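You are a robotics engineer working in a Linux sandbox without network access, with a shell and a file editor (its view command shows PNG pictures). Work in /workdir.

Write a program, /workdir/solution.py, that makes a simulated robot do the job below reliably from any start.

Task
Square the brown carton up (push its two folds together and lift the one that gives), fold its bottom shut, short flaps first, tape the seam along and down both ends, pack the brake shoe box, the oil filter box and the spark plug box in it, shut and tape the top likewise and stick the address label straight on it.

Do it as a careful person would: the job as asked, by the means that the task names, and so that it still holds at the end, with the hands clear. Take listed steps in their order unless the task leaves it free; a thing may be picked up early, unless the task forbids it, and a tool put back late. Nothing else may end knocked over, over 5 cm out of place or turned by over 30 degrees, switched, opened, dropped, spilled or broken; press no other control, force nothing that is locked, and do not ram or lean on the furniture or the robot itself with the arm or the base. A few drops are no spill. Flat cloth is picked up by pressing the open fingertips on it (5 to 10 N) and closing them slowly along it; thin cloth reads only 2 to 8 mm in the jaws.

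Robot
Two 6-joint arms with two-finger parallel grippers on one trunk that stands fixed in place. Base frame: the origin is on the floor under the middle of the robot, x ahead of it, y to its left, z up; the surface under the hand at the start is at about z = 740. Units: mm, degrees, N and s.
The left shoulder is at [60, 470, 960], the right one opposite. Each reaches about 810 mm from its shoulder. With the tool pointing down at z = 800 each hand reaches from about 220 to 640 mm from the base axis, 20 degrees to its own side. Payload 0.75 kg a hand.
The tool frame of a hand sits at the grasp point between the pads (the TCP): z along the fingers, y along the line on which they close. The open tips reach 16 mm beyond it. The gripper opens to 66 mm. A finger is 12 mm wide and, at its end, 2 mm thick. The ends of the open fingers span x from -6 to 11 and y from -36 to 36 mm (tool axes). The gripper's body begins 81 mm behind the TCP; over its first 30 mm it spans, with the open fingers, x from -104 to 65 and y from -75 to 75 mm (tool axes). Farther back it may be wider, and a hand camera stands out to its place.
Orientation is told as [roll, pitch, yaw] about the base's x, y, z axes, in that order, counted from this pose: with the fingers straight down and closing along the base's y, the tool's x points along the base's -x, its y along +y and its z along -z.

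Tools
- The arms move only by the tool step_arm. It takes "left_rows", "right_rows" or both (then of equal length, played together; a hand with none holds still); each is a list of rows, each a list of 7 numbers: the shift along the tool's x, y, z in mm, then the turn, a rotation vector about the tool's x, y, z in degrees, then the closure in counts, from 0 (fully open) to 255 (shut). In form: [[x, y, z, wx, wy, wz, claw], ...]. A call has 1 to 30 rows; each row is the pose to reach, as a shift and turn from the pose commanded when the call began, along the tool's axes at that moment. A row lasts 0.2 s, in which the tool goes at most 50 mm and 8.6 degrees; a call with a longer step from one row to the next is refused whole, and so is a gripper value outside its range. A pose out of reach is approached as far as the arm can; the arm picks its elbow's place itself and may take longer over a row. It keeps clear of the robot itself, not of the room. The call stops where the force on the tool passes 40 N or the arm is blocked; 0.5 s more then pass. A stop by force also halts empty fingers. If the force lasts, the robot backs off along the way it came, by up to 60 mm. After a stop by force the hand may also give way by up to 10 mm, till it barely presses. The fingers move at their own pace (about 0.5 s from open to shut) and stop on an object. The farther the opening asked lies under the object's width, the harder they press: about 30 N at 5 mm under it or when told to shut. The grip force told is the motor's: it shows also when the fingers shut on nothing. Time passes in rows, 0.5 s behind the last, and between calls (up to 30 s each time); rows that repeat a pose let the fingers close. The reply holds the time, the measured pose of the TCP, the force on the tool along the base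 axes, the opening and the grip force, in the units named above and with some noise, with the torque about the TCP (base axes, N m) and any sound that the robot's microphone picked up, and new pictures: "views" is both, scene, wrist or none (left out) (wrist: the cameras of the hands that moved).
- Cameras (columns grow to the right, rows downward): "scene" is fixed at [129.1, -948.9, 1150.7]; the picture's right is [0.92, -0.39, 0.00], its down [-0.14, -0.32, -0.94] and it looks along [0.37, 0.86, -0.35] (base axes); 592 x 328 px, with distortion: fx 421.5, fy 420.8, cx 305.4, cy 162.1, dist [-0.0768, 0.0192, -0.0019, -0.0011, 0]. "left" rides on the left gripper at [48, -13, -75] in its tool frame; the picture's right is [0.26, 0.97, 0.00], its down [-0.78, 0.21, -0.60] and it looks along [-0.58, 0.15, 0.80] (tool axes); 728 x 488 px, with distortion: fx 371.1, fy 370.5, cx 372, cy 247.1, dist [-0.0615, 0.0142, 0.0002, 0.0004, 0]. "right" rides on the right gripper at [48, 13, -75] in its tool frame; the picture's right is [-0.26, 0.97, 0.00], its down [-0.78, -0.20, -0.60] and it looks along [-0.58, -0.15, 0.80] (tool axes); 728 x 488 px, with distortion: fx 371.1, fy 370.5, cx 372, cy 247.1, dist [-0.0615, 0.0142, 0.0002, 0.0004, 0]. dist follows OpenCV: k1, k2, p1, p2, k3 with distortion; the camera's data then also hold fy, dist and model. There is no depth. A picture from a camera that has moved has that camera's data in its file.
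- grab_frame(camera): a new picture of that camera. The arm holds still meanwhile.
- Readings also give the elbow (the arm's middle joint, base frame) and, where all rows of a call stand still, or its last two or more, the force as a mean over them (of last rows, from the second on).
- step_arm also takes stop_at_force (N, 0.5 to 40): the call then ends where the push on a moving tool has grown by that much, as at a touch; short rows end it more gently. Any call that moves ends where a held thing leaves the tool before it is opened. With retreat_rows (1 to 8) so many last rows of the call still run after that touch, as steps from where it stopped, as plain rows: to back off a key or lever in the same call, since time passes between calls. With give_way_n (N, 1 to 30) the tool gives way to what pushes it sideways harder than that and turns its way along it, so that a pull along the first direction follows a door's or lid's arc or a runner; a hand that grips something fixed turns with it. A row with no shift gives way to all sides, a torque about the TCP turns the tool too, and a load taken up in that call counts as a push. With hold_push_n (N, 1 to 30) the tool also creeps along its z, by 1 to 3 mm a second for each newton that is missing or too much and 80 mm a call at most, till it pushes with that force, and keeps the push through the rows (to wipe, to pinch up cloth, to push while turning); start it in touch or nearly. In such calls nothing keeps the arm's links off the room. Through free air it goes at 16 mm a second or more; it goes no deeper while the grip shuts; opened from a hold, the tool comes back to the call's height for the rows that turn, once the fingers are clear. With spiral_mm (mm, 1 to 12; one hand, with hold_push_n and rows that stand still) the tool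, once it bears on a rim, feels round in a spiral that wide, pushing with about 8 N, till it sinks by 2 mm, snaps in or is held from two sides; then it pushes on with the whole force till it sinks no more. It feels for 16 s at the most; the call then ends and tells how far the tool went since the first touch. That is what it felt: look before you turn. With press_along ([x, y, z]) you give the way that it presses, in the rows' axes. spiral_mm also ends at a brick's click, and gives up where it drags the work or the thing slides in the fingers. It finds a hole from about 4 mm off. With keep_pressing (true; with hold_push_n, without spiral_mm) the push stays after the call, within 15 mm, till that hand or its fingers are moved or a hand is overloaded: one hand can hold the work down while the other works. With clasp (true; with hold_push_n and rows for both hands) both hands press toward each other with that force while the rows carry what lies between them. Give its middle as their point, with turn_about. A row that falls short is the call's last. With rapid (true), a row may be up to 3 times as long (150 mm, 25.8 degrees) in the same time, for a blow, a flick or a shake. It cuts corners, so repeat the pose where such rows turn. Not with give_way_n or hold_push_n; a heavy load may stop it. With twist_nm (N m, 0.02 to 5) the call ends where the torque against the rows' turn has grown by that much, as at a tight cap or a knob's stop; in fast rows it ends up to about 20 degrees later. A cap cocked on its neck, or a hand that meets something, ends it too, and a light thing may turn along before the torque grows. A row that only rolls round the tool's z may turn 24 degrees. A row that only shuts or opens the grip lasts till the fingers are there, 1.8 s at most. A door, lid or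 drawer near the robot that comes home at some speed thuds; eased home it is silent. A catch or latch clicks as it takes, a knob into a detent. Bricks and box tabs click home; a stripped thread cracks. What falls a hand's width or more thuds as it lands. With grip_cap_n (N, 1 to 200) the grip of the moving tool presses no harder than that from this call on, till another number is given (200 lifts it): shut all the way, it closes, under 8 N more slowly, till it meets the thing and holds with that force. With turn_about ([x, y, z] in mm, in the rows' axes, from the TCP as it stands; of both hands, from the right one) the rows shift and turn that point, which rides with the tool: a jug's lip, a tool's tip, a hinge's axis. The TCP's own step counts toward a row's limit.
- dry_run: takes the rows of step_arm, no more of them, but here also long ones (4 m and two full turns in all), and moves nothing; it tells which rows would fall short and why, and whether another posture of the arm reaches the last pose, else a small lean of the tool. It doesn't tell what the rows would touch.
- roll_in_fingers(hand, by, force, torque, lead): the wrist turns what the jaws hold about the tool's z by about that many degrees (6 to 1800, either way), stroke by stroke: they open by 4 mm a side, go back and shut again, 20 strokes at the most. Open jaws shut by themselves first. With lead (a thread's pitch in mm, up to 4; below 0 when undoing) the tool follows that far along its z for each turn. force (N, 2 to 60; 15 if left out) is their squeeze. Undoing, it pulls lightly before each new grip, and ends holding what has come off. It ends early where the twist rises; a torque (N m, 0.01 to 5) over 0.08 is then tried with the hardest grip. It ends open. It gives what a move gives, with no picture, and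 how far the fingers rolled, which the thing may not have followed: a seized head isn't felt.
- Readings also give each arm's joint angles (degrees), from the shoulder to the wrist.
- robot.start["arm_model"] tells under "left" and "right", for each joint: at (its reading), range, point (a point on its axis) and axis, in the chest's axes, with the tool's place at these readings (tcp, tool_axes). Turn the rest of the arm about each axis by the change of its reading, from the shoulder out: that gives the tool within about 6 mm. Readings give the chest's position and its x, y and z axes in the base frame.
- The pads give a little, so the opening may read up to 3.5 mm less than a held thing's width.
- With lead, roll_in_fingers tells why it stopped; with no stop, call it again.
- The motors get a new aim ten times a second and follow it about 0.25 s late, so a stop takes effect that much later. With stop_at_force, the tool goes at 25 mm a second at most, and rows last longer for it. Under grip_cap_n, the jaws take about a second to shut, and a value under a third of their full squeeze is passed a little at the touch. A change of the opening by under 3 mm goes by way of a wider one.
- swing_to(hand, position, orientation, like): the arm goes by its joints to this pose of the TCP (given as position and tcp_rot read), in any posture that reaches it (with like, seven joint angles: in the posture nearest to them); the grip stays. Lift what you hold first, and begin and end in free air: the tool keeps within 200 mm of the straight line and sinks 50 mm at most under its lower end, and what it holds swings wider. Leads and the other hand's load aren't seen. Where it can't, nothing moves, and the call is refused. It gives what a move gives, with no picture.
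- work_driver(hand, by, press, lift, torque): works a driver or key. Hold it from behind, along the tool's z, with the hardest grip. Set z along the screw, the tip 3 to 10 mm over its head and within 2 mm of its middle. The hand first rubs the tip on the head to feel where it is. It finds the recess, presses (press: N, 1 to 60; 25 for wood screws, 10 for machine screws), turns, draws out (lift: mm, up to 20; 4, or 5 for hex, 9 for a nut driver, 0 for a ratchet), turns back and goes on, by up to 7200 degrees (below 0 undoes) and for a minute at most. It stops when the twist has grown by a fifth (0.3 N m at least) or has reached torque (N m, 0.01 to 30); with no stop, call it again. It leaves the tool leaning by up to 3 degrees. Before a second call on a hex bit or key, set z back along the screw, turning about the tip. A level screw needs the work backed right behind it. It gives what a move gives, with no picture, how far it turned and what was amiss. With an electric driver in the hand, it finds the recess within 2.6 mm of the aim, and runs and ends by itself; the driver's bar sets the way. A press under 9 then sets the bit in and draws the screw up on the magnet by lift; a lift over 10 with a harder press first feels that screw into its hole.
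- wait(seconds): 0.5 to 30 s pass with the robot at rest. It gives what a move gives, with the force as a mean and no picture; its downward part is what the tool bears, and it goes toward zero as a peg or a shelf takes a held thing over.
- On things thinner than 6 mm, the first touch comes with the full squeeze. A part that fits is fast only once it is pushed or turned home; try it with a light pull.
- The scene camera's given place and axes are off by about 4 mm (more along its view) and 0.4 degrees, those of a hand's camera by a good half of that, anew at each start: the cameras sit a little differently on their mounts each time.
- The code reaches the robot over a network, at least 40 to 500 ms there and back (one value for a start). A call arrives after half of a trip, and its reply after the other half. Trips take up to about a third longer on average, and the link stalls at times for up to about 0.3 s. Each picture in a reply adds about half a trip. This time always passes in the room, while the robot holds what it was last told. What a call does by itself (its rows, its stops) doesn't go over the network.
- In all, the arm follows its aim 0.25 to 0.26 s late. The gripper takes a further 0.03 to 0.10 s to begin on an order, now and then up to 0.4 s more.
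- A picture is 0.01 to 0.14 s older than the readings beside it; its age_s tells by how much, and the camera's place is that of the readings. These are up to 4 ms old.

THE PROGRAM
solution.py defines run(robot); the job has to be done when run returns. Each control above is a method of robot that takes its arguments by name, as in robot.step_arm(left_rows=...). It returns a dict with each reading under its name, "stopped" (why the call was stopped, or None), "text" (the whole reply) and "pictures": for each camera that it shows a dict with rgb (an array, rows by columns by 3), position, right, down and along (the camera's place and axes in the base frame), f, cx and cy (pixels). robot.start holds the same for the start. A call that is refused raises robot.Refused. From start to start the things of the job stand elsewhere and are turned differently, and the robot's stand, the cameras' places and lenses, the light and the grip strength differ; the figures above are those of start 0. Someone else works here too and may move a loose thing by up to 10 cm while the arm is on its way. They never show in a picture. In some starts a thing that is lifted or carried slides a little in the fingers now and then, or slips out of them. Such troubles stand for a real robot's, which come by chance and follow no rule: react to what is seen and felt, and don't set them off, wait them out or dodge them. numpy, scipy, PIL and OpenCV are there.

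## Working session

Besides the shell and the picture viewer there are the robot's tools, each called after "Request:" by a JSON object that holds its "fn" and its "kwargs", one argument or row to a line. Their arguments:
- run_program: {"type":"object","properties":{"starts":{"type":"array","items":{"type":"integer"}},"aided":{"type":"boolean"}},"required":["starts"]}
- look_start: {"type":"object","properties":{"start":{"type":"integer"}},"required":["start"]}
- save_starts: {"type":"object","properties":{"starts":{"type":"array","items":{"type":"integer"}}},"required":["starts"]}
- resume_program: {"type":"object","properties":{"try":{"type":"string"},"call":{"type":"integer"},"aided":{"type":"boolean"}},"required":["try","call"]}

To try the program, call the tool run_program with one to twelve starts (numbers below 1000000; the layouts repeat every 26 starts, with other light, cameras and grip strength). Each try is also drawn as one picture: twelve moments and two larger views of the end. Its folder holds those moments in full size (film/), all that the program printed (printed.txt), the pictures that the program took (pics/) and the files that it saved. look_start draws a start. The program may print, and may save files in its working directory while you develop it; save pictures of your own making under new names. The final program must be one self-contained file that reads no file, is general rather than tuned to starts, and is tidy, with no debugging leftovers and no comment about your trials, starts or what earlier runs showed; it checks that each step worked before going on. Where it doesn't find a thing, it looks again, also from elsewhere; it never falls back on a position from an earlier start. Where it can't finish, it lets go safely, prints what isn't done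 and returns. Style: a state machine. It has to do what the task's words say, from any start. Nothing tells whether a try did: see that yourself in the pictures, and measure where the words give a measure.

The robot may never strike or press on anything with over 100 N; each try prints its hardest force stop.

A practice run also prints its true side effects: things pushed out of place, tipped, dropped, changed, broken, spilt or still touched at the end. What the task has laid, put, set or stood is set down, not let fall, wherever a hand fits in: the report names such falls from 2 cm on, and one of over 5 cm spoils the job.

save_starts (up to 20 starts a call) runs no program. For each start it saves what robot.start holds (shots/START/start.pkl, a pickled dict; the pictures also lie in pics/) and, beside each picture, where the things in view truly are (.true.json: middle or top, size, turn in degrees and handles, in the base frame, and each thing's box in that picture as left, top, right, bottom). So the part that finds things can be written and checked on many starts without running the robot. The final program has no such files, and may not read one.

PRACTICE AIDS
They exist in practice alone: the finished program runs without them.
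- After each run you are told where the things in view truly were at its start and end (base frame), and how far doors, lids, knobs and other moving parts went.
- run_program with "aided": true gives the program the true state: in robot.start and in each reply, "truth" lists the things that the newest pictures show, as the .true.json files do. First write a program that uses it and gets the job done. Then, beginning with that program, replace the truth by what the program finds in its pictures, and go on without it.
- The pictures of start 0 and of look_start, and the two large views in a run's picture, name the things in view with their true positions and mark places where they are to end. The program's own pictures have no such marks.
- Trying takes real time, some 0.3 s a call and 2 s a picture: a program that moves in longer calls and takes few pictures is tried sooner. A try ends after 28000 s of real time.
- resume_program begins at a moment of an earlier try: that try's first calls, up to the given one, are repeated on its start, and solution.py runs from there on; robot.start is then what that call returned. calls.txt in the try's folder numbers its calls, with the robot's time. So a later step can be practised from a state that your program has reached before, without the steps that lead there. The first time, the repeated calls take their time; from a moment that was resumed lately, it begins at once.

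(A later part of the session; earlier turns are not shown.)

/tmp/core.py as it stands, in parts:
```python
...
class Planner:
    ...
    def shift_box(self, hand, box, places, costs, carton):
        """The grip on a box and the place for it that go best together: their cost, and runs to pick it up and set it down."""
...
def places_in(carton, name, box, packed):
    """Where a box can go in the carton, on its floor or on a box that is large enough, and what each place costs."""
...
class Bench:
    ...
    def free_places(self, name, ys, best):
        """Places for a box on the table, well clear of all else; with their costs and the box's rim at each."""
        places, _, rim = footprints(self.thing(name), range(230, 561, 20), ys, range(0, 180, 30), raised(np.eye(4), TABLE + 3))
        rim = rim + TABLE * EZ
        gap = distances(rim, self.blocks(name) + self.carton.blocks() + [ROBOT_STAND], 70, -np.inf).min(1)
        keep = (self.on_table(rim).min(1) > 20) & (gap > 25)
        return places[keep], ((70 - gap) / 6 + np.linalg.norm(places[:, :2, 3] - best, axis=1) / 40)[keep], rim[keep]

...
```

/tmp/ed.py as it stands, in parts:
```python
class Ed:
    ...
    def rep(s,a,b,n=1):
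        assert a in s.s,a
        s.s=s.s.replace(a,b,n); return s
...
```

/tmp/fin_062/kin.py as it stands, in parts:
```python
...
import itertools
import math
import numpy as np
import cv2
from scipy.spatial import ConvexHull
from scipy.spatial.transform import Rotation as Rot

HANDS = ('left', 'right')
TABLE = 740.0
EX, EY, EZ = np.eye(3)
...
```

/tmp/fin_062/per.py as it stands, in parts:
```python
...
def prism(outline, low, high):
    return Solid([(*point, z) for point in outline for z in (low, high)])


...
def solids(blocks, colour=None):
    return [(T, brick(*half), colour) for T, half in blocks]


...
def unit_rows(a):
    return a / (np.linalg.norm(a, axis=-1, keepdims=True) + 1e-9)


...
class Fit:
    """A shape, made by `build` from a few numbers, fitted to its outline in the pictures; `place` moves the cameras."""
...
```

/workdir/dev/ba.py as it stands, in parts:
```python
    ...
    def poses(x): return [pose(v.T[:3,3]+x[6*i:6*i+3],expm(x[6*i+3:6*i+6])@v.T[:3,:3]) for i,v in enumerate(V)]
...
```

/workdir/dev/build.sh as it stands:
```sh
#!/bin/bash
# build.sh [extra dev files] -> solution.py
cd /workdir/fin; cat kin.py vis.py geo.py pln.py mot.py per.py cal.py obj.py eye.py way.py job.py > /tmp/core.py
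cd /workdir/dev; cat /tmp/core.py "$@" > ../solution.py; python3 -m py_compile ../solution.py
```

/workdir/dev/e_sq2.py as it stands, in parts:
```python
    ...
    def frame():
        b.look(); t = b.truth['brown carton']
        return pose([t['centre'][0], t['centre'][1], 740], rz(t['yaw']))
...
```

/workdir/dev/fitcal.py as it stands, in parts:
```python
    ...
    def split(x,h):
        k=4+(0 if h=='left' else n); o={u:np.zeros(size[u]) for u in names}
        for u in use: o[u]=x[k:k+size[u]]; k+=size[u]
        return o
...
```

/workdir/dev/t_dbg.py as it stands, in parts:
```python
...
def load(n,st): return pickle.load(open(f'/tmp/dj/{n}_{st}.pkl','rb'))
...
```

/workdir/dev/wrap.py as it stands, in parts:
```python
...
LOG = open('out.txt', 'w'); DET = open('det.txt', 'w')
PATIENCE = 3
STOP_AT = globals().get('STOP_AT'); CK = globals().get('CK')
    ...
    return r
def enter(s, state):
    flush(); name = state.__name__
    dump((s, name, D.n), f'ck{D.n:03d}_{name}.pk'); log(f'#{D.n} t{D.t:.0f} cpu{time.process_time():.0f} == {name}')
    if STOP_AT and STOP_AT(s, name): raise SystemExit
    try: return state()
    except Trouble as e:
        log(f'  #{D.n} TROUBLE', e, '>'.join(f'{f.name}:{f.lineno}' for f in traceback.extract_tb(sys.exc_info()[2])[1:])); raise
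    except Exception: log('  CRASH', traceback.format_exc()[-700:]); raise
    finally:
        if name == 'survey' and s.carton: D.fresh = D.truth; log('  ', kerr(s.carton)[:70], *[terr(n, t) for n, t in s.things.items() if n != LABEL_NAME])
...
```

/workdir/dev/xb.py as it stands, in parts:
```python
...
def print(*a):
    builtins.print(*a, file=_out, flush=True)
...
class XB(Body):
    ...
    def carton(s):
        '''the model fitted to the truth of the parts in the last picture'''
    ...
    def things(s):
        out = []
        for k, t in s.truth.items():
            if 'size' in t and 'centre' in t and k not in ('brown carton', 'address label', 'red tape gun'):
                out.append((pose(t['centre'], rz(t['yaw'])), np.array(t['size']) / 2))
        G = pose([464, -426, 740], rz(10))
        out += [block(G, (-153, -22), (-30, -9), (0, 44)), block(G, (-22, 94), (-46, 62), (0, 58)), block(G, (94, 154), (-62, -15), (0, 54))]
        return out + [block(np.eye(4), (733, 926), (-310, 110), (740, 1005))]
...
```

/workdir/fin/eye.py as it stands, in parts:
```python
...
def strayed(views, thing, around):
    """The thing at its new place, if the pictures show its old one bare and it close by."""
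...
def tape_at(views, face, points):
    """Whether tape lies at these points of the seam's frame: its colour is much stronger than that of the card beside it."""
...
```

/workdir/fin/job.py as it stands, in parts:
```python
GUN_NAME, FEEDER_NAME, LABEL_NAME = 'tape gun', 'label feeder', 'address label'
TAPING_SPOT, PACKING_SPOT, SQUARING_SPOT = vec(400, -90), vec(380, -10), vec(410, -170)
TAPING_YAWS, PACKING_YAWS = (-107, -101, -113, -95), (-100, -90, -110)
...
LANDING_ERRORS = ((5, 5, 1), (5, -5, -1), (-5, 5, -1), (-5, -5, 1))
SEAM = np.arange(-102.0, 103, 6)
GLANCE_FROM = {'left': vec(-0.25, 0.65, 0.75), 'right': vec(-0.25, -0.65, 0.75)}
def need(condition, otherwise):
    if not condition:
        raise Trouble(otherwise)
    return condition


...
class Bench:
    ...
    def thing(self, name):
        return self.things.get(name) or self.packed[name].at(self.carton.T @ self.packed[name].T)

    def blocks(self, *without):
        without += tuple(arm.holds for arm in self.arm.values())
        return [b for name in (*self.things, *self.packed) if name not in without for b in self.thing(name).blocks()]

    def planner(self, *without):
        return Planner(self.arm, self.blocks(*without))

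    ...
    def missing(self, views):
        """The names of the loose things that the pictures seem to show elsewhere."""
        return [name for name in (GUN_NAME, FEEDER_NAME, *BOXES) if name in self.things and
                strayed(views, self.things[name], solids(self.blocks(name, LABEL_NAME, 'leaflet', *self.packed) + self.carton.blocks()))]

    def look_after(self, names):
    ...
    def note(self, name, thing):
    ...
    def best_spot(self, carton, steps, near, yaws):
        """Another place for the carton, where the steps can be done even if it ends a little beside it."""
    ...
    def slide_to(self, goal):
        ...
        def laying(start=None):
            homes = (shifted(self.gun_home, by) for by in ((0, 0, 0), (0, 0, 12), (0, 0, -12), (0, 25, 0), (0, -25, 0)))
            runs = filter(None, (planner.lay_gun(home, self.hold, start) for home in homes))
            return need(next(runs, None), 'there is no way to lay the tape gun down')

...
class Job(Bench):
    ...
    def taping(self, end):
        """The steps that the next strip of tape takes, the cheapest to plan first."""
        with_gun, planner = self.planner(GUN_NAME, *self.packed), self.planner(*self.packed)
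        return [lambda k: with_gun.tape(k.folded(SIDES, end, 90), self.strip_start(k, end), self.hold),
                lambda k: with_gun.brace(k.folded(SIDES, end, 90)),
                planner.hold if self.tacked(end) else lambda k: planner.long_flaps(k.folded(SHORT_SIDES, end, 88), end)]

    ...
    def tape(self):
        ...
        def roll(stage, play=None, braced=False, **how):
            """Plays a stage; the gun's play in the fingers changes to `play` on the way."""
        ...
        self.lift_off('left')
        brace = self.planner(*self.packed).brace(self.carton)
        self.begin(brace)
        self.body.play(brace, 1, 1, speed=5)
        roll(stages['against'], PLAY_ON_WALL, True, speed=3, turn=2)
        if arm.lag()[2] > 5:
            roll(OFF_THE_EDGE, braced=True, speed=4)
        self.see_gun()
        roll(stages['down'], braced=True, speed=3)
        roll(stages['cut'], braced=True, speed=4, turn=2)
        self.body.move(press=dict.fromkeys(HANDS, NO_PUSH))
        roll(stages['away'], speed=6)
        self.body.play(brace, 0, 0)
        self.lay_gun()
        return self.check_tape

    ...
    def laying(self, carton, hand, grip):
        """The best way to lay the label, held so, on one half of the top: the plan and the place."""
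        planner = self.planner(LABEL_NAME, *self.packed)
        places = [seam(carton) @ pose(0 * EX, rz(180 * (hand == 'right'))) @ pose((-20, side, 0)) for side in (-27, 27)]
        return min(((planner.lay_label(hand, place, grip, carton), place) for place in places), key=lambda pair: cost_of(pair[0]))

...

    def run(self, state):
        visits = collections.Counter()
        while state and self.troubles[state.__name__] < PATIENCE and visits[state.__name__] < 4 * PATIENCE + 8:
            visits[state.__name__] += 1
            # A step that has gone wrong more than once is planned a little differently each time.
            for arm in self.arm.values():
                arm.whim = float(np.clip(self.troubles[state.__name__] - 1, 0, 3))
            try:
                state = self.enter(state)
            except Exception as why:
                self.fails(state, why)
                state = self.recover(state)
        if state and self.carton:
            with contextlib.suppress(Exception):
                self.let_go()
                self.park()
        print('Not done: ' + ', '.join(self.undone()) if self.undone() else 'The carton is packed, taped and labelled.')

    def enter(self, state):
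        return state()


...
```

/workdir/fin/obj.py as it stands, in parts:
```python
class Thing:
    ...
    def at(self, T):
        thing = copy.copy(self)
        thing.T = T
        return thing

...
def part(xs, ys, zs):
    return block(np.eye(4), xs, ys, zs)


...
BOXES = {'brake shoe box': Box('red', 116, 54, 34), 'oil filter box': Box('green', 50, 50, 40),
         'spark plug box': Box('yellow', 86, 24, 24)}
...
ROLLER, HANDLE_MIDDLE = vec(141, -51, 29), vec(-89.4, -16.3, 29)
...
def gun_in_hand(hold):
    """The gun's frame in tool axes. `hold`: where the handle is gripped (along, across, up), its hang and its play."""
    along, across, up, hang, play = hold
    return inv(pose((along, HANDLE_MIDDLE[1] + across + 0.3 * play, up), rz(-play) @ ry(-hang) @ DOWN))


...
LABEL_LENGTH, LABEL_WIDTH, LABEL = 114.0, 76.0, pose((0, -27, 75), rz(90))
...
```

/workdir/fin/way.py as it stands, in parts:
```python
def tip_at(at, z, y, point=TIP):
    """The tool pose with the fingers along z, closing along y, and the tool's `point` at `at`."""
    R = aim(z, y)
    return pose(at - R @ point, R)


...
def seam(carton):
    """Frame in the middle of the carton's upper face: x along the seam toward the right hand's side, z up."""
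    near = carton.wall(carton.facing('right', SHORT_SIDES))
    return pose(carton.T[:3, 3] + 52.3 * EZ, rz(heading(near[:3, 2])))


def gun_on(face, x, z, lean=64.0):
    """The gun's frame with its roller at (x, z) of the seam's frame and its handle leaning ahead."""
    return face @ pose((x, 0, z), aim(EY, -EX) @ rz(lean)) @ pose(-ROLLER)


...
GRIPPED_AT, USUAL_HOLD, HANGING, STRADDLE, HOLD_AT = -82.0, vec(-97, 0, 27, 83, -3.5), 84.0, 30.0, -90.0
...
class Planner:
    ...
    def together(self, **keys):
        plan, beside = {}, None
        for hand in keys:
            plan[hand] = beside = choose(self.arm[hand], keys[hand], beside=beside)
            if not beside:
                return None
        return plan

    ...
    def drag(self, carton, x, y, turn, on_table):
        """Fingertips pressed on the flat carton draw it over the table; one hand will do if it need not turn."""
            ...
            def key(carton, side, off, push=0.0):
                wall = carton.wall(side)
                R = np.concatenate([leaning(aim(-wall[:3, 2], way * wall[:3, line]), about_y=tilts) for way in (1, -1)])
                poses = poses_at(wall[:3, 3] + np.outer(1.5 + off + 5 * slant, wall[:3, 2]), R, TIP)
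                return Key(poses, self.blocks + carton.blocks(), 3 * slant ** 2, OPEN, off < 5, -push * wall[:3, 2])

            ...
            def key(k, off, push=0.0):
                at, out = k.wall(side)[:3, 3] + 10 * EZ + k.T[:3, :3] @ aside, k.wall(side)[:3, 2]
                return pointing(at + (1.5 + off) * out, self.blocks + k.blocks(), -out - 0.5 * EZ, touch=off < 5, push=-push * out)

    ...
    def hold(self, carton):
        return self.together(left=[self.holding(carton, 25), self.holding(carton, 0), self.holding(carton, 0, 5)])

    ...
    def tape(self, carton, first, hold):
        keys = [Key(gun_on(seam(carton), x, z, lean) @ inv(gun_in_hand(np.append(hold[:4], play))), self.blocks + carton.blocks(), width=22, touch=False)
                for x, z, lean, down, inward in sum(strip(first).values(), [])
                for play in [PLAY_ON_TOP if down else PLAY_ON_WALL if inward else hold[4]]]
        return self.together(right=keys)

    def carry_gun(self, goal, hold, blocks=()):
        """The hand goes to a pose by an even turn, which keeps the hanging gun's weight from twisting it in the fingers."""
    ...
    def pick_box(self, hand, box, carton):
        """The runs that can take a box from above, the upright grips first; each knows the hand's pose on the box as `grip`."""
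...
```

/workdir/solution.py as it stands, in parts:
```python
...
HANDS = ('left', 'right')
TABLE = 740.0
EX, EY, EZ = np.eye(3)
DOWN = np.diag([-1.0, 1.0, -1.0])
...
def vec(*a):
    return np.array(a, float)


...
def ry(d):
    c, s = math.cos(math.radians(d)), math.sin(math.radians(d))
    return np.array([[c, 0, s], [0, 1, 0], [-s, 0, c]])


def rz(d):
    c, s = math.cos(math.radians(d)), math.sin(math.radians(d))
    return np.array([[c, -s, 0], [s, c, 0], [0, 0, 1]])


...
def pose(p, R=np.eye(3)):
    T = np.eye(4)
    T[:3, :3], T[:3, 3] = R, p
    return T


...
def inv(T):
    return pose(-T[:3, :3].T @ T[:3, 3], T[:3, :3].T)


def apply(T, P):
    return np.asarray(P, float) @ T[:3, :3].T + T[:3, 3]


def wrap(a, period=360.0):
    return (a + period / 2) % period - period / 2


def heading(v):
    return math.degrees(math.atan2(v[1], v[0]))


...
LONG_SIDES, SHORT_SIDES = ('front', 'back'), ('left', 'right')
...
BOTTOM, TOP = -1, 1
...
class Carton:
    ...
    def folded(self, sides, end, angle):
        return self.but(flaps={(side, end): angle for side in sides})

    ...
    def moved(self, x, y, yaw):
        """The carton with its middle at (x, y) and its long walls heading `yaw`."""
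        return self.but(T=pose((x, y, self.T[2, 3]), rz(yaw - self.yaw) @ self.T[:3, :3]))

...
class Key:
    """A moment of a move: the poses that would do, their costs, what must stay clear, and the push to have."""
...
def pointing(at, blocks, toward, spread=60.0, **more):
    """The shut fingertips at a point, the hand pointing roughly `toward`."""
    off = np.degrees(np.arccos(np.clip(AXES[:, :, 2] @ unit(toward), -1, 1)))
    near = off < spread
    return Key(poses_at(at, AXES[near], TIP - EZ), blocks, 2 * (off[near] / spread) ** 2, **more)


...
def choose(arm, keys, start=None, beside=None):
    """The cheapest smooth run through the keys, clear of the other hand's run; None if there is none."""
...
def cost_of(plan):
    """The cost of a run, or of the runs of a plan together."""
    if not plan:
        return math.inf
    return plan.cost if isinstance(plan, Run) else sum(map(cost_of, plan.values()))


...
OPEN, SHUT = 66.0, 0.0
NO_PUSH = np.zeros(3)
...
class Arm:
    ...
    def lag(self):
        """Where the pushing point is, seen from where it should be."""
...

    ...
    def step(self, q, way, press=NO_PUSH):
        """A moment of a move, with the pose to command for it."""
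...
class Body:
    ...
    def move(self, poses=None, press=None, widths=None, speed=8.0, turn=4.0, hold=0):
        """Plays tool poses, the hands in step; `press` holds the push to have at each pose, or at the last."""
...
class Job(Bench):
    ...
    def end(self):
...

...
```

```bash
cd /workdir/fin; awk 'length($0)>130{print FILENAME":"FNR": "$0}' *.py; echo; grep -n "#" *.py | cut -c1-190; grep -n "extra\b\|LABEL_WIDTH\|def enter\|self.enter" *.py; cat cal.py | cut -c1-170
```

```text
eye.py:225:         fit = max((Fit([view], shape, doubt, fingers, (40, 25, 14, 8, 5), 1.0, start) for start in starts), key=lambda fit: fit.count)
job.py:97:                 strayed(views, self.things[name], solids(self.blocks(name, LABEL_NAME, 'leaflet', *self.packed) + self.carton.blocks()))]
job.py:210:         cuts = [(abs(wrap(step, 90)), handy + step) for step in range(-540, 541, 15) if 14 < (handy + step) * np.sign(turn) < abs(turn) - 14]
job.py:251:         others = [(x, y, wrap(yaw - self.carton.yaw, 180)) for yaw in (90, 78, 102) for y in (-110, -170, -50) for x in (370, 330, 410, 450)]
job.py:333:         self.note(name, box.at(pose((*landed[:2, 3], TABLE + (landed[2, 3] > TABLE + 20) * (landed[2, 3] - TABLE - 3)), rz(heading(landed[:3, 0])))))
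job.py:505:             self.body.move({hand: run.poses[4] for hand, run in plan.items()}, {hand: run.pushes[6] for hand, run in plan.items()})
job.py:535:         plan, leg = next(((plan, leg) for leg in legs for plan in [planner.drag(self.carton, *leg, self.on_table)] if plan), (None, None))
job.py:584:             self.body.move({h: run.poses[7] for h, run in plan.items()}, dict.fromkeys(HANDS, NO_PUSH), dict.fromkeys(HANDS, OPEN), speed=7)
job.py:585:         self.body.move({h: [run.poses[6], raised(run.poses[6], 30)] for h, run in plan.items()}, dict.fromkeys(HANDS, NO_PUSH), speed=10)
job.py:630:         self.carry_gun(need(self.planner(*self.packed).tape(self.carton, first, self.hold), 'the tape gun does not reach the seam')['right'].poses[0])
job.py:668:         if tape_at(views, face, vec(113.5, 0, 0) - np.outer((12, 20, 28, 36), EZ)).all() and not (ahead * self.bare[end] > -25).any():
job.py:682:             self.slide_to(self.best_spot(self.carton.moved(*self.carton.T[:2, 3], yaw), self.taping(self.end), TAPING_SPOT, TAPING_YAWS))
job.py:689:             return next(self.planner(name, *self.packed).pick_box('left', self.thing(name), carton.folded(LONG_SIDES, TOP, -32)), None)
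job.py:736:                 best = min(best, (pinch.cost + cost_of(self.laying(carton, hand, grip)[0]), {hand: pinch}, grip), key=lambda option: option[0])
obj.py:54:              *solids([part((120, 156), (-64, -18), (4, 54)), part((-30, 120), (-48, 0), (0, 4)), part((-24, 0), (-32, 0), (4, 46))])],
per.py:10:     HUES = {'card': (58, 17, 0.16), 'tape': (59, 13, 0.5), 'red': (4, 24, 0.22), 'yellow': (85, 11, 0.32), 'green': (152, 24, 0.16)}
per.py:93:     return prism([(x + radius * math.cos(a), y + radius * math.sin(a)) for a in np.linspace(0, 2 * math.pi, 32, endpoint=False)], low, high)
per.py:224:                 inner, outer = (view.project(world[mine] + side * step * unit_rows(out[mine]) + shifts[:, None]) for side in (-0.8, 0.8))
way.py:101:             path = [carton.moved(*(carton.T[:2, 3] + s * shift + math.sin(math.pi * s) * vec(*bow)), carton.yaw + t * turn) for s, t in shares]
way.py:124:             return [pointing(at[0] + 30 * EZ, self.blocks, -EZ, 50, touch=False), pointing(at[0], self.blocks, -EZ, 50, push=-7 * EZ),
way.py:145:             return vec(113.5 + outward, 0, height - 3.5) + ry(-angle) @ vec(150, 0, 0), tilt + np.interp(angle, (18, 54), (9, 0)), push
way.py:151:         pairs += [(left(push=push), right(max(angle, carton.shear), push=push if carton.shear < 20 else 2)) for angle, push in pushes]
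way.py:170:                                                   abs(y) / 150, OPEN - 2 * abs(y), push=-push * C[:3, 0]) for _, (at, tilt, push) in pairs])
way.py:210:                 return pointing(at + (1.5 + off) * out, self.blocks + k.blocks(), -out - 0.5 * EZ, touch=off < 5, push=-push * out)
way.py:229:             R = np.concatenate([leaning(aim(-EZ, way * wall[:3, 2]), way * np.arange(0, 25, 6), range(-24, 25, 6)) for way in (1, -1)])
way.py:252:         R = np.concatenate([rz(yaw) @ leaning(aim(-EZ, way * face[:3, 1]), about_y=range(-50, 51, 10)) for way in (1, -1) for yaw in (-12, 0, 12)])
way.py:274:             R = np.concatenate([leaning(aim(-flap[:3, 2], way * flap[:3, 1]), way * rolls, range(-50, 51, 10)) for way in (1, -1)])
way.py:290:         return self.together(left=[pointing(apply(face, (-113.5 - off, 0, -27)), self.blocks + carton.blocks(), face[:3, 0] - EZ, touch=off < 5)
way.py:307:                           *[key(angle, 1, 5) for angle in np.linspace(first, -75, 5)[1:]], key(-45, 1), key(-25, 10), key(-25, 10, height=70)]
way.py:311:         keys = [Key(gun_on(seam(carton), x, z, lean) @ inv(gun_in_hand(np.append(hold[:4], play))), self.blocks + carton.blocks(), width=22, touch=False)
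way.py:331:         return choose(self.arm['right'], [Key(home @ pose((GRIPPED_AT + ahead, HANDLE_MIDDLE[1], z), ry(-tilt) @ DOWN), self.blocks, width=54, touch=False)
way.py:341:         return min((choose(self.arm['right'], [key(short, *stage) for stage in stages], start) for short in (0, 35, 70, 105, 140)), key=cost_of)
way.py:351:         bring = [Key(label_grip(place, x, z, grip), sunk, width=12) for x, z in ((17, 100), (17, 6), (17, 6), (-10, 5), (-50, 5), (-70, 60))]
way.py:375:         for (roll, along), pitch, yaw in itertools.product(((0, 0), (0, spare), (0, -spare), (12, 0), (-12, 0)), (0, -10, 10, -20, 20, -30, 30), turns_of_box):
way.py:396:                 put = choose(arm, [Key(raised(T, s * carton.rise(T)), blocks, width=box.size[1] + 8, touch=False) for s in (1, 0.5, 0)])
way.py:434:         cost = np.linalg.norm((np.abs(at[keep]) - best) * (1.5, 0.2), axis=1) + (np.maximum(12 - np.minimum(gap, side[keep]), 0) / 3) ** 2

cal.py:3:# The edges of the open fingertips as the left hand's camera sees them, in tool axes; the right hand's are mirrored.
eye.py:3:# Joint angles from which the hands' cameras see the table from many sides.
eye.py:10:# How far the unknowns may be off. An arm: joints, camera (shift, turn), shoulder (shift, tilt). Then the fixed camera.
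job.py:375:        # The gun keeps its slant as the hand tilts on, which brings the handle in line with the fingers.
job.py:692:        # The left hand packs alone unless that has led to trouble.
job.py:878:            # A step that has gone wrong more than once is planned a little differently each time.
mot.py:3:# Servo model, per joint: sag (degrees per N m of weight), friction at rest and its growth with the load.
mot.py:86:        # A push puts the command beside the hand, but the robot takes none that is within its own stand.
obj.py:48:# The tape gun lies on its side: x toward its nose, z up. It runs along -y when its nose is down.
obj.py:64:# The label lies on its feeder and juts out toward -y.
obj.py:71:# The leaflet leans away from its lower edge, which runs along y.
pln.py:139:        # Where the hand would graze something between two keys, the likeliest steps are checked and the bad ones barred.
way.py:55:# How hard the folds of the flat carton are pushed together, attempt by attempt.
way.py:58:# The gun has play in the fingers: these are its angles when it is pressed on the top and against the wall.
way.py:61:# A stage that brings the roller onto the wall when it has stayed on the carton's edge.
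way.py:149:        # The left hand gives ground while the squeeze grows, so that the friction of its joints helps it to hold.
way.py:409:# Where each box goes: along and across the carton, and whether it lies on the first box.
job.py:882:                state = self.enter(state)
job.py:892:    def enter(self, state):
obj.py:65:LABEL_LENGTH, LABEL_WIDTH, LABEL = 114.0, 76.0, pose((0, -27, 75), rz(90))
per.py:173:def descend(misses, x, doubt, scale, rounds=2, extra=None):


# The edges of the open fingertips as the left hand's camera sees them, in tool axes; the right hand's are mirrored.
TIP_EDGES = np.array([[(17.4, -38.9, -13.9), (7.4, -33.7, 19.9), (-0.1, -32.8, 17.0), (-7.5, -34.6, -3.4)],
                      [(16.4, 37.0, -10.6), (8.9, 32.7, 15.1), (-0.9, 32.8, 14.9), (-8.9, 34.8, -7.3)]])


def camera_shift(hand, views):
    """How far a hand's camera sits from its nominal place, judged by where it sees the open fingertips."""
    image = np.log(np.max([view.colours.light for view in views], 0) + 0.05)
    corners, view, shift = TIP_EDGES * (1, 1 if hand == 'left' else -1, 1), views[0], np.zeros(3)
    starts, ends = corners[:, :-1].reshape(-1, 3), corners[:, 1:].reshape(-1, 3)
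    points = starts + np.linspace(0.25, 0.75, 7)[:, None, None] * (ends - starts)
    for reach in (18, 10, 5, 4):
        T = pose(shift) @ CAMERA[hand]
        px, steps = view.project(points, T), np.arange(-reach, reach + 1)
        normal = unit_rows((px[-1] - px[0])[:, ::-1] * (1, -1))
        line = px[:, :, None] + steps[:, None] * normal[:, None]
        slope = np.abs(np.gradient(sample(image, line.reshape(-1, len(steps), 2)), axis=1)) ** 4
        seen = px + (slope @ steps / slope.sum(1)).reshape(7, -1, 1) * normal
        shift, _ = descend(lambda x: ((seen - view.project(points, pose(x) @ CAMERA[hand])) * normal).sum(-1).ravel(),
                           shift, vec(5, 5, 5), reach / 4)
    return shift
```

```bash
cd /workdir/fin; cp -r /workdir/fin /workdir/fin_bak_2350; sed -n 46,73p obj.py; sed -n 170,190p per.py; sed -n 220,227p per.py; sed -n 222,227p eye.py; grep -n "def enter" -A8 ../dev/dry*.py | grep -v dry3 | cut -c1-170 | head -24; for n in 99,102 166,171 207,211 288,292 309,313 329,333 373,377; do sed -n ${n}p way.py; echo; done
```

```text
         'spark plug box': Box('yellow', 86, 24, 24)}

# The tape gun lies on its side: x toward its nose, z up. It runs along -y when its nose is down.
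ROLLER, HANDLE_MIDDLE = vec(141, -51, 29), vec(-89.4, -16.3, 29)
GUN = Thing(np.eye(4),
            [(np.eye(4), drum(36.5, 10.2, 54.3, 6.3, 54), 'tape'), (np.eye(4), drum(36.5, 10.2, 35.4, 6.3, 55.5), 'red'),
             (np.eye(4), prism([(82, 32), (126, -45), (127, -44), (83, 33)], 5, 53), 'tape'),
             (pose(HANDLE_MIDDLE), brick(66.4, 10.2, 18.6, 7.8), 'red'),
             *solids([part((120, 156), (-64, -18), (4, 54)), part((-30, 120), (-48, 0), (0, 4)), part((-24, 0), (-32, 0), (4, 46))])],
            [part((-156, -22), (-27, -5), (10, 48)), part((-22, 94), (-46, 64), (0, 58)), part((94, 154), (-63, -15), (0, 54))])


def gun_in_hand(hold):
    """The gun's frame in tool axes. `hold`: where the handle is gripped (along, across, up), its hang and its play."""
    along, across, up, hang, play = hold
    return inv(pose((along, HANDLE_MIDDLE[1] + across + 0.3 * play, up), rz(-play) @ ry(-hang) @ DOWN))


# The label lies on its feeder and juts out toward -y.
LABEL_LENGTH, LABEL_WIDTH, LABEL = 114.0, 76.0, pose((0, -27, 75), rz(90))
FEEDER_BODY = Thing(np.eye(4), solids([part((-59, 59), (-54, 58), (40, 74))], 'dark'), [part((-60, 60), (-60, 60), (0, 75))], 0.3)
FEEDER = Thing(np.eye(4), solids([part((-38, 38), (-84, 30), (74.5, 75))], 'paper') + FEEDER_BODY.looks, FEEDER_BODY.fills, 0.3)
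JUTTING_LABEL = Thing(np.eye(4), [], [part((-46, 46), (-94, -58), (0, 86))])
FLAT_LABEL = Thing(np.eye(4), solids([part((-57, 57), (-38, 38), (0, 0.5))], 'paper'), [])

# The leaflet leans away from its lower edge, which runs along y.
LEAFLET = Thing(np.eye(4), [], [block(pose(0 * EX, ry(30)), (-5, 100), (-320, 320), (-10, 310))])
FLAT = Thing(np.eye(4), solids(Carton(pose(6.1 * EZ)).blocks(), 'card'), [])
    return np.array([s[0] for s in shape])


def descend(misses, x, doubt, scale, rounds=2, extra=None):
    """Robust Gauss-Newton steps; `doubt` is how far each unknown is expected to lie from zero."""
    for _ in range(rounds):
        r = misses(x)
        J = np.column_stack([(misses(x + 0.01 * e) - r) / 0.01 for e in np.eye(len(x))])
        weight = 0.3 / (scale ** 2 + r ** 2)
        H = J.T @ (J * weight[:, None]) + np.diag(1 / doubt ** 2)
        x = x - np.linalg.solve(H, J.T @ (r * weight) + x / doubt ** 2)
    return x, np.sqrt(np.diag(np.linalg.inv(H)))


class Fit:
    """A shape, made by `build` from a few numbers, fitted to its outline in the pictures; `place` moves the cameras."""

    def __init__(self, views, build, doubt, around=(), reaches=(14, 8, 5, 3), spacing=5.0, start=None, place=None):
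        self.x, self.error = np.zeros(len(doubt)) if start is None else start, np.array(doubt, float)
        self.support, self.count, self.expected = 0.0, 0, 0
        for reach in reaches:
        for view in views:
            part, _, world, out = outline(view, shape, list(around), 2 * step)
            for colour in {shape[i][2] for i in part}:
                mine = np.array([shape[i][2] == colour for i in part])
                inner, outer = (view.project(world[mine] + side * step * unit_rows(out[mine]) + shifts[:, None]) for side in (-0.8, 0.8))
                like, free = view.colours[colour], view.free
                score += ((sample(like, inner) - sample(like, outer)) * sample(free, outer)).sum(1)
        if score.max() > best[0]:
            return GUN.at(tool @ gun_in_hand(guess + x)).shape()

        starts = [vec(0, 0, 0, hang, play) * np.array(doubt) for hang in (0, -1, 1) for play in (0, -1, 1)]
        fit = max((Fit([view], shape, doubt, fingers, (40, 25, 14, 8, 5), 1.0, start) for start in starts), key=lambda fit: fit.count)
        return guess + fit.x, fit

../dev/dry2.py:72:    def enter(s,state):
../dev/dry2.py-73-        t=time.time(); s.line+=' '+state.__name__[:7]; s.k=getattr(s,'k',0)+1; pickle.dump(s,open(f'/tmp/dj/{s.n}_{state.__name__}.pkl','wb'))
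../dev/dry2.py-74-        try: return state()
../dev/dry2.py-75-        finally:
../dev/dry2.py-76-            if time.time()-t>25: s.line+=f'<{time.time()-t:.0f}s>'
../dev/dry2.py-77-def one(n):
../dev/dry2.py-78-    R=Fake(n); J=R.job=Dry(R); J.n=n; J.line=''; t=time.time(); st=J.survey
../dev/dry2.py-79-    try:
../dev/dry2.py-80-        while st: st=J.enter(st)
--
            steps = np.linspace(0, 1 + abs(lead), 2 * count + 1)
            shares = zip(np.clip(steps - (lead < 0), 0, 1), np.clip(steps - (lead > 0), 0, 1))
            path = [carton.moved(*(carton.T[:2, 3] + s * shift + math.sin(math.pi * s) * vec(*bow)), carton.yaw + t * turn) for s, t in shares]
            if self.passes(path):


        @functools.cache
        def right_run(y):
            return choose(self.arm['right'], [Key(C @ tip_at(at + y * EY, ry(tilt) @ -EZ, -EY, vec(-1.5, 0, 15)), self.blocks,
                                                  abs(y) / 150, OPEN - 2 * abs(y), push=-push * C[:3, 0]) for _, (at, tilt, push) in pairs])


        def keys(side, aside):
            def key(k, off, push=0.0):
                at, out = k.wall(side)[:3, 3] + 10 * EZ + k.T[:3, :3] @ aside, k.wall(side)[:3, 2]
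                return pointing(at + (1.5 + off) * out, self.blocks + k.blocks(), -out - 0.5 * EZ, touch=off < 5, push=-push * out)


        """The left fingertips against the far wall."""
        face = seam(carton)
        return self.together(left=[pointing(apply(face, (-113.5 - off, 0, -27)), self.blocks + carton.blocks(), face[:3, 0] - EZ, touch=off < 5)
                                   for off in (25, 1)])



    def tape(self, carton, first, hold):
        keys = [Key(gun_on(seam(carton), x, z, lean) @ inv(gun_in_hand(np.append(hold[:4], play))), self.blocks + carton.blocks(), width=22, touch=False)
                for x, z, lean, down, inward in sum(strip(first).values(), [])
                for play in [PLAY_ON_TOP if down else PLAY_ON_WALL if inward else hold[4]]]

        """The handle is gripped from above and drawn up, the nose staying on the table till the gun hangs."""
        stages = ((0, 100, 0), (0, 29, 0), (30, 150, 10), (60, 283, 12), (80, 353, 28))
        return choose(self.arm['right'], [Key(home @ pose((GRIPPED_AT + ahead, HANDLE_MIDDLE[1], z), ry(-tilt) @ DOWN), self.blocks, width=54, touch=False)
                                          for ahead, z, tilt in stages])


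        blocks, width, spare = self.blocks + carton.blocks(), min(box.size[1] + 16, OPEN), box.size[0] / 2 - 22
        turns_of_box = (0, 180, 90, 270) if box.size[0] == box.size[1] else (0, 180)
        for (roll, along), pitch, yaw in itertools.product(((0, 0), (0, spare), (0, -spare), (12, 0), (-12, 0)), (0, -10, 10, -20, 20, -30, 30), turns_of_box):
            tips = pose(0 * EX, rz(yaw)) @ pose((along, 0, box.size[2] - min(18, box.size[2] - 8) + abs(roll) / 4), DOWN)
            hand_on = pose(0 * EX, ry(pitch)) @ pose(-TIP)
```

```bash
cd /workdir/dev; cat > t_tmp.py <<'E'
from ed import *
with Ed('eye.py') as e:
    e.rep('''        fit = max((Fit([view], shape, doubt, fingers, (40, 25, 14, 8, 5), 1.0, start) for start in starts), key=lambda fit: fit.count)
''','''        fits = (Fit([view], shape, doubt, fingers, (40, 25, 14, 8, 5), 1.0, start) for start in starts)
        fit = max(fits, key=lambda fit: fit.count)
''')
with Ed('obj.py') as e:
    e.rep("part((-30, 120), (-48, 0), (0, 4)), part((-24","part((-30, 120), (-48, 0), (0, 4)),\n                      part((-24")
    e.rep("LABEL_LENGTH, LABEL_WIDTH, LABEL = 114.0, 76.0, pose","LABEL_LENGTH, LABEL = 114.0, pose")
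with Ed('per.py') as e:
    e.rep(", rounds=2, extra=None)",", rounds=2)")
    e.rep("'red': (4, 24, 0.22), 'yellow'","'red': (4, 24, 0.22),\n            'yellow'")
    e.rep("    return prism([(x + radius * math.cos(a), y + radius * math.sin(a)) for a in np.linspace(0, 2 * math.pi, 32, endpoint=False)], low, high)",
          "    angles = np.linspace(0, 2 * math.pi, 32, endpoint=False)\n    return prism([(x + radius * math.cos(a), y + radius * math.sin(a)) for a in angles], low, high)")
    e.rep("side * step * unit_rows(out[mine]) + shifts[:, None]) for side in (-0.8, 0.8))","side * step * unit_rows(out[mine]) + shifts[:, None])\n                                for side in (-0.8, 0.8))")
with Ed('way.py') as e:
    e.rep("carton.yaw + t * turn) for s, t in shares]","carton.yaw + t * turn)\n                    for s, t in shares]")
    e.rep("-EZ, 50, touch=False), pointing(at[0], self.blocks","-EZ, 50, touch=False),\n                    pointing(at[0], self.blocks")
    e.rep("            return vec(113.5 + outward, 0, height - 3.5) + ry(-angle) @ vec(150, 0, 0), tilt + np.interp(angle, (18, 54), (9, 0)), push",
          "            at = vec(113.5 + outward, 0, height - 3.5) + ry(-angle) @ vec(150, 0, 0)\n            return at, tilt + np.interp(angle, (18, 54), (9, 0)), push")
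    e.rep("push=push if carton.shear < 20 else 2)) for angle, push in pushes]","push=push if carton.shear < 20 else 2))\n                  for angle, push in pushes]")
    e.rep('''            return choose(self.arm['right'], [Key(C @ tip_at(at + y * EY, ry(tilt) @ -EZ, -EY, vec(-1.5, 0, 15)), self.blocks,
                                                  abs(y) / 150, OPEN - 2 * abs(y), push=-push * C[:3, 0]) for _, (at, tilt, push) in pairs])
''','''            keys = [Key(C @ tip_at(at + y * EY, ry(tilt) @ -EZ, -EY, vec(-1.5, 0, 15)), self.blocks,
                        abs(y) / 150, OPEN - 2 * abs(y), push=-push * C[:3, 0]) for _, (at, tilt, push) in pairs]
            return choose(self.arm['right'], keys)
''')
    e.rep("-out - 0.5 * EZ, touch=off < 5, push=-push * out)","-out - 0.5 * EZ,\n                                touch=off < 5, push=-push * out)")
    e.rep("way * np.arange(0, 25, 6), range(-24, 25, 6)) for way in (1, -1)])","way * np.arange(0, 25, 6), range(-24, 25, 6))\n                                for way in (1, -1)])")
    e.rep("about_y=range(-50, 51, 10)) for way in (1, -1) for yaw in (-12, 0, 12)])","about_y=range(-50, 51, 10))\n                            for way in (1, -1) for yaw in (-12, 0, 12)])")
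    e.rep("way * rolls, range(-50, 51, 10)) for way in (1, -1)])","way * rolls, range(-50, 51, 10))\n                                for way in (1, -1)])")
    e.rep('''        face = seam(carton)
        return self.together(left=[pointing(apply(face, (-113.5 - off, 0, -27)), self.blocks + carton.blocks(), face[:3, 0] - EZ, touch=off < 5)
''','''        face, blocks = seam(carton), self.blocks + carton.blocks()
        return self.together(left=[pointing(apply(face, (-113.5 - off, 0, -27)), blocks, face[:3, 0] - EZ, touch=off < 5)
''')
    e.rep("np.linspace(first, -75, 5)[1:]], key(-45, 1)","np.linspace(first, -75, 5)[1:]],\n                          key(-45, 1)")
    e.rep("        keys = [Key(gun_on(seam(carton), x, z, lean) @ inv(gun_in_hand(np.append(hold[:4], play))), self.blocks + carton.blocks(), width=22, touch=False)",
          "        face, blocks = seam(carton), self.blocks + carton.blocks()\n        keys = [Key(gun_on(face, x, z, lean) @ inv(gun_in_hand(np.append(hold[:4], play))), blocks, width=22, touch=False)")
    e.rep('''        return choose(self.arm['right'], [Key(home @ pose((GRIPPED_AT + ahead, HANDLE_MIDDLE[1], z), ry(-tilt) @ DOWN), self.blocks, width=54, touch=False)
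                                          for ahead, z, tilt in stages])
''','''        poses = [home @ pose((GRIPPED_AT + ahead, HANDLE_MIDDLE[1], z), ry(-tilt) @ DOWN) for ahead, z, tilt in stages]
        return choose(self.arm['right'], [Key(T, self.blocks, width=54, touch=False) for T in poses])
''')
    e.rep("        return min((choose(self.arm['right'], [key(short, *stage) for stage in stages], start) for short in (0, 35, 70, 105, 140)), key=cost_of)",
          "        runs = (choose(self.arm['right'], [key(short, *stage) for stage in stages], start) for short in (0, 35, 70, 105, 140))\n        return min(runs, key=cost_of)")
    e.rep("sunk, width=12) for x, z in ((17, 100)","sunk, width=12)\n                 for x, z in ((17, 100)")
    e.rep("        for (roll, along), pitch, yaw in itertools.product(((0, 0), (0, spare), (0, -spare), (12, 0), (-12, 0)), (0, -10, 10, -20, 20, -30, 30), turns_of_box):",
          "        grips = ((0, 0), (0, spare), (0, -spare), (12, 0), (-12, 0))\n        for (roll, along), pitch, yaw in itertools.product(grips, (0, -10, 10, -20, 20, -30, 30), turns_of_box):")
    e.rep("width=box.size[1] + 8, touch=False) for s in (1, 0.5, 0)])","width=box.size[1] + 8, touch=False)\n                                   for s in (1, 0.5, 0)])")
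    e.rep("        cost = np.linalg.norm((np.abs(at[keep]) - best) * (1.5, 0.2), axis=1) + (np.maximum(12 - np.minimum(gap, side[keep]), 0) / 3) ** 2",
          "        tight = np.maximum(12 - np.minimum(gap, side[keep]), 0)\n        cost = np.linalg.norm((np.abs(at[keep]) - best) * (1.5, 0.2), axis=1) + (tight / 3) ** 2")
with Ed('job.py') as e:
    e.rep('''        return [name for name in (GUN_NAME, FEEDER_NAME, *BOXES) if name in self.things and
                strayed(views, self.things[name], solids(self.blocks(name, LABEL_NAME, 'leaflet', *self.packed) + self.carton.blocks()))]
''','''        def around(name):
            return solids(self.blocks(name, LABEL_NAME, 'leaflet', *self.packed) + self.carton.blocks())

        loose = [name for name in (GUN_NAME, FEEDER_NAME, *BOXES) if name in self.things]
        return [name for name in loose if strayed(views, self.things[name], around(name))]
''')
    e.rep("for step in range(-540, 541, 15) if 14 <","for step in range(-540, 541, 15)\n                if 14 <")
    e.rep("wrap(yaw - self.carton.yaw, 180)) for yaw in (90, 78, 102)","wrap(yaw - self.carton.yaw, 180))\n                  for yaw in (90, 78, 102)")
    e.rep("        self.note(name, box.at(pose((*landed[:2, 3], TABLE + (landed[2, 3] > TABLE + 20) * (landed[2, 3] - TABLE - 3)), rz(heading(landed[:3, 0])))))",
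          "        level = landed[2, 3] - 3 if landed[2, 3] > TABLE + 20 else TABLE\n        self.note(name, box.at(pose((*landed[:2, 3], level), rz(heading(landed[:3, 0])))))")
    e.rep('''            self.body.move({hand: run.poses[4] for hand, run in plan.items()}, {hand: run.pushes[6] for hand, run in plan.items()})
            self.body.move({hand: run.poses[0] for hand, run in plan.items()}, dict.fromkeys(HANDS, NO_PUSH))
''','''            self.body.move({h: run.poses[4] for h, run in plan.items()}, {h: run.pushes[6] for h, run in plan.items()})
            self.body.move({h: run.poses[0] for h, run in plan.items()}, AT_EASE)
''')
    e.rep("        plan, leg = next(((plan, leg) for leg in legs for plan in [planner.drag(self.carton, *leg, self.on_table)] if plan), (None, None))",
          "        tried = ((planner.drag(self.carton, *leg, self.on_table), leg) for leg in legs)\n        plan, leg = next((pair for pair in tried if pair[0]), (None, None))")
    e.rep("plan.items()}, dict.fromkeys(HANDS, NO_PUSH), dict.fromkeys(HANDS, OPEN), speed=7)","plan.items()}, AT_EASE, dict.fromkeys(HANDS, OPEN), speed=7)")
    e.rep("plan.items()}, dict.fromkeys(HANDS, NO_PUSH), speed=10)","plan.items()}, AT_EASE, speed=10)")
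    e.rep("        self.body.move(press=dict.fromkeys(HANDS, NO_PUSH))\n        roll(","        self.body.move(press=AT_EASE)\n        roll(")
    e.rep("        self.body.move(press=dict.fromkeys(HANDS, NO_PUSH))\n        for hand","        self.body.move(press=AT_EASE)\n        for hand")
    e.rep("SEAM = np.arange","AT_EASE = dict.fromkeys(HANDS, NO_PUSH)\nSEAM = np.arange")
    e.rep("        self.carry_gun(need(self.planner(*self.packed).tape(self.carton, first, self.hold), 'the tape gun does not reach the seam')['right'].poses[0])",
          "        plan = need(self.planner(*self.packed).tape(self.carton, first, self.hold), 'the tape gun does not reach the seam')\n        self.carry_gun(plan['right'].poses[0])")
    e.rep('''        roll(stages['down'], braced=True, speed=3)
''','''        roll(stages['down'], braced=True, speed=3)
        need(arm.lag()[2] < 7, 'the roller has not run down the wall')
''')
    e.rep("        if tape_at(views, face, vec(113.5, 0, 0) - np.outer((12, 20, 28, 36), EZ)).all() and not (ahead * self.bare[end] > -25).any():",
          "        down_the_wall = tape_at(views, face, vec(113.5, 0, 0) - np.outer((12, 20, 28, 36), EZ)).all()\n        if down_the_wall and not (ahead * self.bare[end] > -25).any():")
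    e.rep("            self.slide_to(self.best_spot(self.carton.moved(*self.carton.T[:2, 3], yaw), self.taping(self.end), TAPING_SPOT, TAPING_YAWS))",
          "            turned = self.carton.moved(*self.carton.T[:2, 3], yaw)\n            self.slide_to(self.best_spot(turned, self.taping(self.end), TAPING_SPOT, TAPING_YAWS))")
    e.rep("            return next(self.planner(name, *self.packed).pick_box('left', self.thing(name), carton.folded(LONG_SIDES, TOP, -32)), None)",
          "            picks = self.planner(name, *self.packed).pick_box('left', self.thing(name), carton.folded(LONG_SIDES, TOP, -32))\n            return next(picks, None)")
    e.rep("                best = min(best, (pinch.cost + cost_of(self.laying(carton, hand, grip)[0]), {hand: pinch}, grip), key=lambda option: option[0])",
          "                cost = pinch.cost + cost_of(self.laying(carton, hand, grip)[0])\n                best = min(best, (cost, {hand: pinch}, grip), key=lambda option: option[0])")
    e.rep('''            # A step that has gone wrong more than once is planned a little differently each time.
            for arm in self.arm.values():
                arm.whim = float(np.clip(self.troubles[state.__name__] - 1, 0, 3))
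''','')
    e.rep('''    def enter(self, state):
        return state()

''','')
    e.rep('''    def run(self, state):
''','''    def enter(self, state):
        """Does a state's step. One that has gone wrong more than once is planned a little differently each time."""
        for arm in self.arm.values():
            arm.whim = float(np.clip(self.troubles[state.__name__] - 1, 0, 3))
        return state()

    def run(self, state):
''')
E
python3 t_tmp.py; sed -i 's/^    try: return state()$/    try: return _enter(s, state)/; s/^def enter(s, state):$/_enter = Job.enter\ndef enter(s, state):/; s/^PATIENCE = 3/PATIENCE = 5/' wrap.py; sed -i 's/        try: return state()/        try: return Job.enter(s,state)/' dry2.py; grep -n "_enter" wrap.py; ./build.sh; tail -22 ../solution.py; awk 'length($0)>130' ../solution.py | wc -l; sed -n 1,14p ../solution.py | head -3
```

```text
87:_enter = Job.enter
92:    try: return _enter(s, state)
            arm.whim = float(np.clip(self.troubles[state.__name__] - 1, 0, 3))
        return state()

    def run(self, state):
        visits = collections.Counter()
        while state and self.troubles[state.__name__] < PATIENCE and visits[state.__name__] < 4 * PATIENCE + 8:
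            visits[state.__name__] += 1
            try:
                state = self.enter(state)
            except Exception as why:
                self.fails(state, why)
                state = self.recover(state)
        if state and self.carton:
                self.let_go()
                self.park()
        print('Not done: ' + ', '.join(self.undone()) if self.undone() else 'The carton is packed, taped and labelled.')


def run(robot):
    job = Job(robot)
    job.run(job.survey)
0
import collections
import contextlib
import copy
```

```bash
cd /workdir/fin; python3 - <<'E'
heads={'vis':'Cameras','geo':'Solids: the hands, the carton and the room','pln':'Choosing postures for a run of poses','mot':'Moving the arms',
'per':'Fitting shapes to pictures','cal':'The hand cameras on their mounts','obj':'The things of the job','eye':'Looking and finding',
'way':'The motions that each step takes','job':'The job'}
for k,v in heads.items():
    s=open(k+'.py').read()
    if '# ----' not in s: open(k+'.py','w').write(f'\n\n# ---- {v}\n\n'+s.lstrip('\n'))
s=open('kin.py').read()
if not s.startswith('"""'):
    s='''"""Squares a carton up, shuts and tapes its bottom, packs three boxes, shuts and tapes its top and labels it.

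The state machine is the class Job, at the end. Units: mm, degrees and N; poses are 4 x 4 matrices in the base frame.
"""
'''+s.replace("import math\nimport numpy as np\nimport cv2\n","import math\n\nimport cv2\nimport numpy as np\n").replace("\nHANDS = (","\n# ---- Poses and the arms' kinematics\n\nHANDS = (",1)
    open('kin.py','w').write(s)
E
cd ../dev; ./build.sh; grep -n -B3 -A3 "^# ----" ../solution.py | cut -c1-80 | head -50; time timeout 500 python3 dry3.py 210 220 2>&1 | cut -c1-500
```

```text
14-from scipy.spatial import ConvexHull
15-from scipy.spatial.transform import Rotation as Rot
16-
17:# ---- Poses and the arms' kinematics
18-
19-HANDS = ('left', 'right')
20-TABLE = 740.0
--
173-
174-
175-
176:# ---- Cameras
177-
178-class View:
179-    """A picture with its lens and the camera's pose (columns: right, down, 
--
208-          for hand, side in zip(HANDS, (1, -1))}
209-
210-
211:# ---- Solids: the hands, the carton and the room
212-
213-def block(T, xs, ys, zs):
214-    """A box given by its extents in the frame T: its centre's pose and half
--
409-        return None
410-
411-
412:# ---- Choosing postures for a run of poses
413-
414-def turns(axis, degrees):
415-    """Rotations about one axis by many angles."""
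--
563-    return plan.cost if isinstance(plan, Run) else sum(map(cost_of, plan.val
564-
565-
566:# ---- Moving the arms
567-
568-# Servo model, per joint: sag (degrees per N m of weight), friction at rest 
569-SAG = vec(0, 0.154, 0.11, 0.6, 0.4, 0)
--
796-            self.send(steps)
797-
798-
799:# ---- Fitting shapes to pictures
800-
801-def ramp(x, a, b):
802-    return np.clip((x - a) / (b - a), 0, 1)
--
1044-    return grid.reshape(-1, 3)[share.argmax(), :2]
1045-
210 (2) OK sim 1191 cpu 163  (ol)(sl) square stand[to 328,-115,-91] F turn[slide 400,-110,73] flip[to 333,-167,88] spread[slide 300,-50,70] pack(bl) pack(ol) pack(sl) pack F turn[slide 400,-110,-107]<29s> take_la
220 (12) FAILED sim 683 cpu 431  (sl) square[drag 347,-136,-88] stand[to 330,-112,-89] F turn[slide 400,-90,73] MOVEDs[512. 400.] flip[to 332,-111,91]<26s> spread pack(bl) pack<79s>
      !pack: Trouble('there is no way to bring the oil filter box to its place') enter:894>pack:735>move_box:317>shifting:313
      pack<68s>
      !pack: Trouble('there is no way to bring the oil filter box to its place') enter:894>pack:735>move_box:317>shifting:313
      pack<90s>
      !pack: Trouble('there is no way to bring the oil filter box to its place') enter:894>pack:735>move_box:317>shifting:313
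      pack<101s>
      !pack: Trouble('there is no way to bring the oil filter box to its place') enter:894>pack:735>move_box:317>shifting:313
     
real	7m11.891s
user	9m26.870s
sys	0m5.588s
```

```bash
cd /workdir/dev; cp /tmp/dj/220_fail.pkl /tmp/dj/220_keep.pkl; cat > t_tmp.py <<'E'
exec(open('/workdir/dev/dck.py').read().split("if __name__")[0])
J=pickle.load(open('/tmp/dj/220_keep.pkl','rb'))
for a in J.arm.values(): a.whim=0
name='oil filter box'; box=J.thing(name); k=J.carton
print(k.T[:3,3].round(),k.yaw,k.flaps,{n:(t.T[:3,3].round(),round(heading(t.T[:3,0]))) for n,t in J.things.items()})
print('packed',{n:apply(inv(seam(k)),J.thing(n).T[:3,3]).round() for n in J.packed}, box.size)
places,costs=places_in(k,name,box,[J.thing(m) for m in J.packed]); print(len(places),np.sort(costs)[:5].round(1))
P=J.planner(name)
for h in HANDS:
    t=time.time(); picks=list(P.pick_box(h,box,k)); print(h,'picks',len(picks),[round(p.cost) for p in picks][:8],P.shift_box(h,box,places,costs,k)[0],round(time.time()-t,1))
halts,fares,_=J.free_places(name, range(-60, 200, 20), (270, 30)); print(len(halts))
for i in np.argsort(fares)[:240:20]:
    b=box.at(halts[i]); print(halts[i][:2,3].round(),round(heading(halts[i][:3,0])),round(fares[i],1),[(len(list(P.pick_box(h,b,k))),round(min(999,P.shift_box(h,b,places,costs,k)[0]))) for h in HANDS], round(min(999,P.shift_box('left',box,halts[i][None],vec(0),k)[0])))
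E
time python3 t_tmp.py 2>&1 | cut -c1-700
```

```text
[ 335. -107.  792.] 91.37363312081385 {('front', -1): 90, ('front', 1): -32, ('back', -1): 90, ('back', 1): -32, ('left', -1): 90, ('left', 1): 0.0, ('right', -1): 90, ('right', 1): 0.0} {'label feeder': (array([473., 183., 740.]), -102), 'address label': (array([473., 183., 740.]), -102), 'oil filter box': (array([420., 361., 740.]), -6), 'leaflet': (array([ 657., -200.,  740.]), -2), 'spark plug box': (array([512., 400., 740.]), 99), 'tape gun': (array([ 387., -443.,  740.]), -5)}
packed {'brake shoe box': array([ -4., -10., -98.])} [50. 50. 40.]
0 []
left picks 121 [1, 5, 1, 1, 2, 9, 2, 2] inf 2.9
right picks 0 [] inf 0.2
362
[270. 100.] 0 1.8 [(67, 999), (6, 999)] 1
[270. 140.] 60 3.1 [(77, 999), (3, 999)] 2
[270. 180.] 120 4.1 [(69, 999), (1, 999)] 2
[310.  80.] 90 5.2 [(32, 999), (4, 999)] 2
[250. 180.] 90 5.9 [(54, 999), (0, 999)] 2
[510.  20.] 90 6.4 [(10, 999), (0, 999)] 8
[530. -40.] 30 6.7 [(0, 999), (3, 999)] 999
[290. 160.] 120 6.9 [(73, 999), (3, 999)] 2
[550. -20.] 60 7.1 [(1, 999), (1, 999)] 999
[510. -40.] 150 7.4 [(0, 999), (0, 999)] 999
[510.  20.] 150 7.6 [(3, 999), (0, 999)] 49
[490.   0.] 90 8.4 [(0, 999), (0, 999)] 999
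real	0m42.777s
user	0m41.230s
sys	0m0.196s
```

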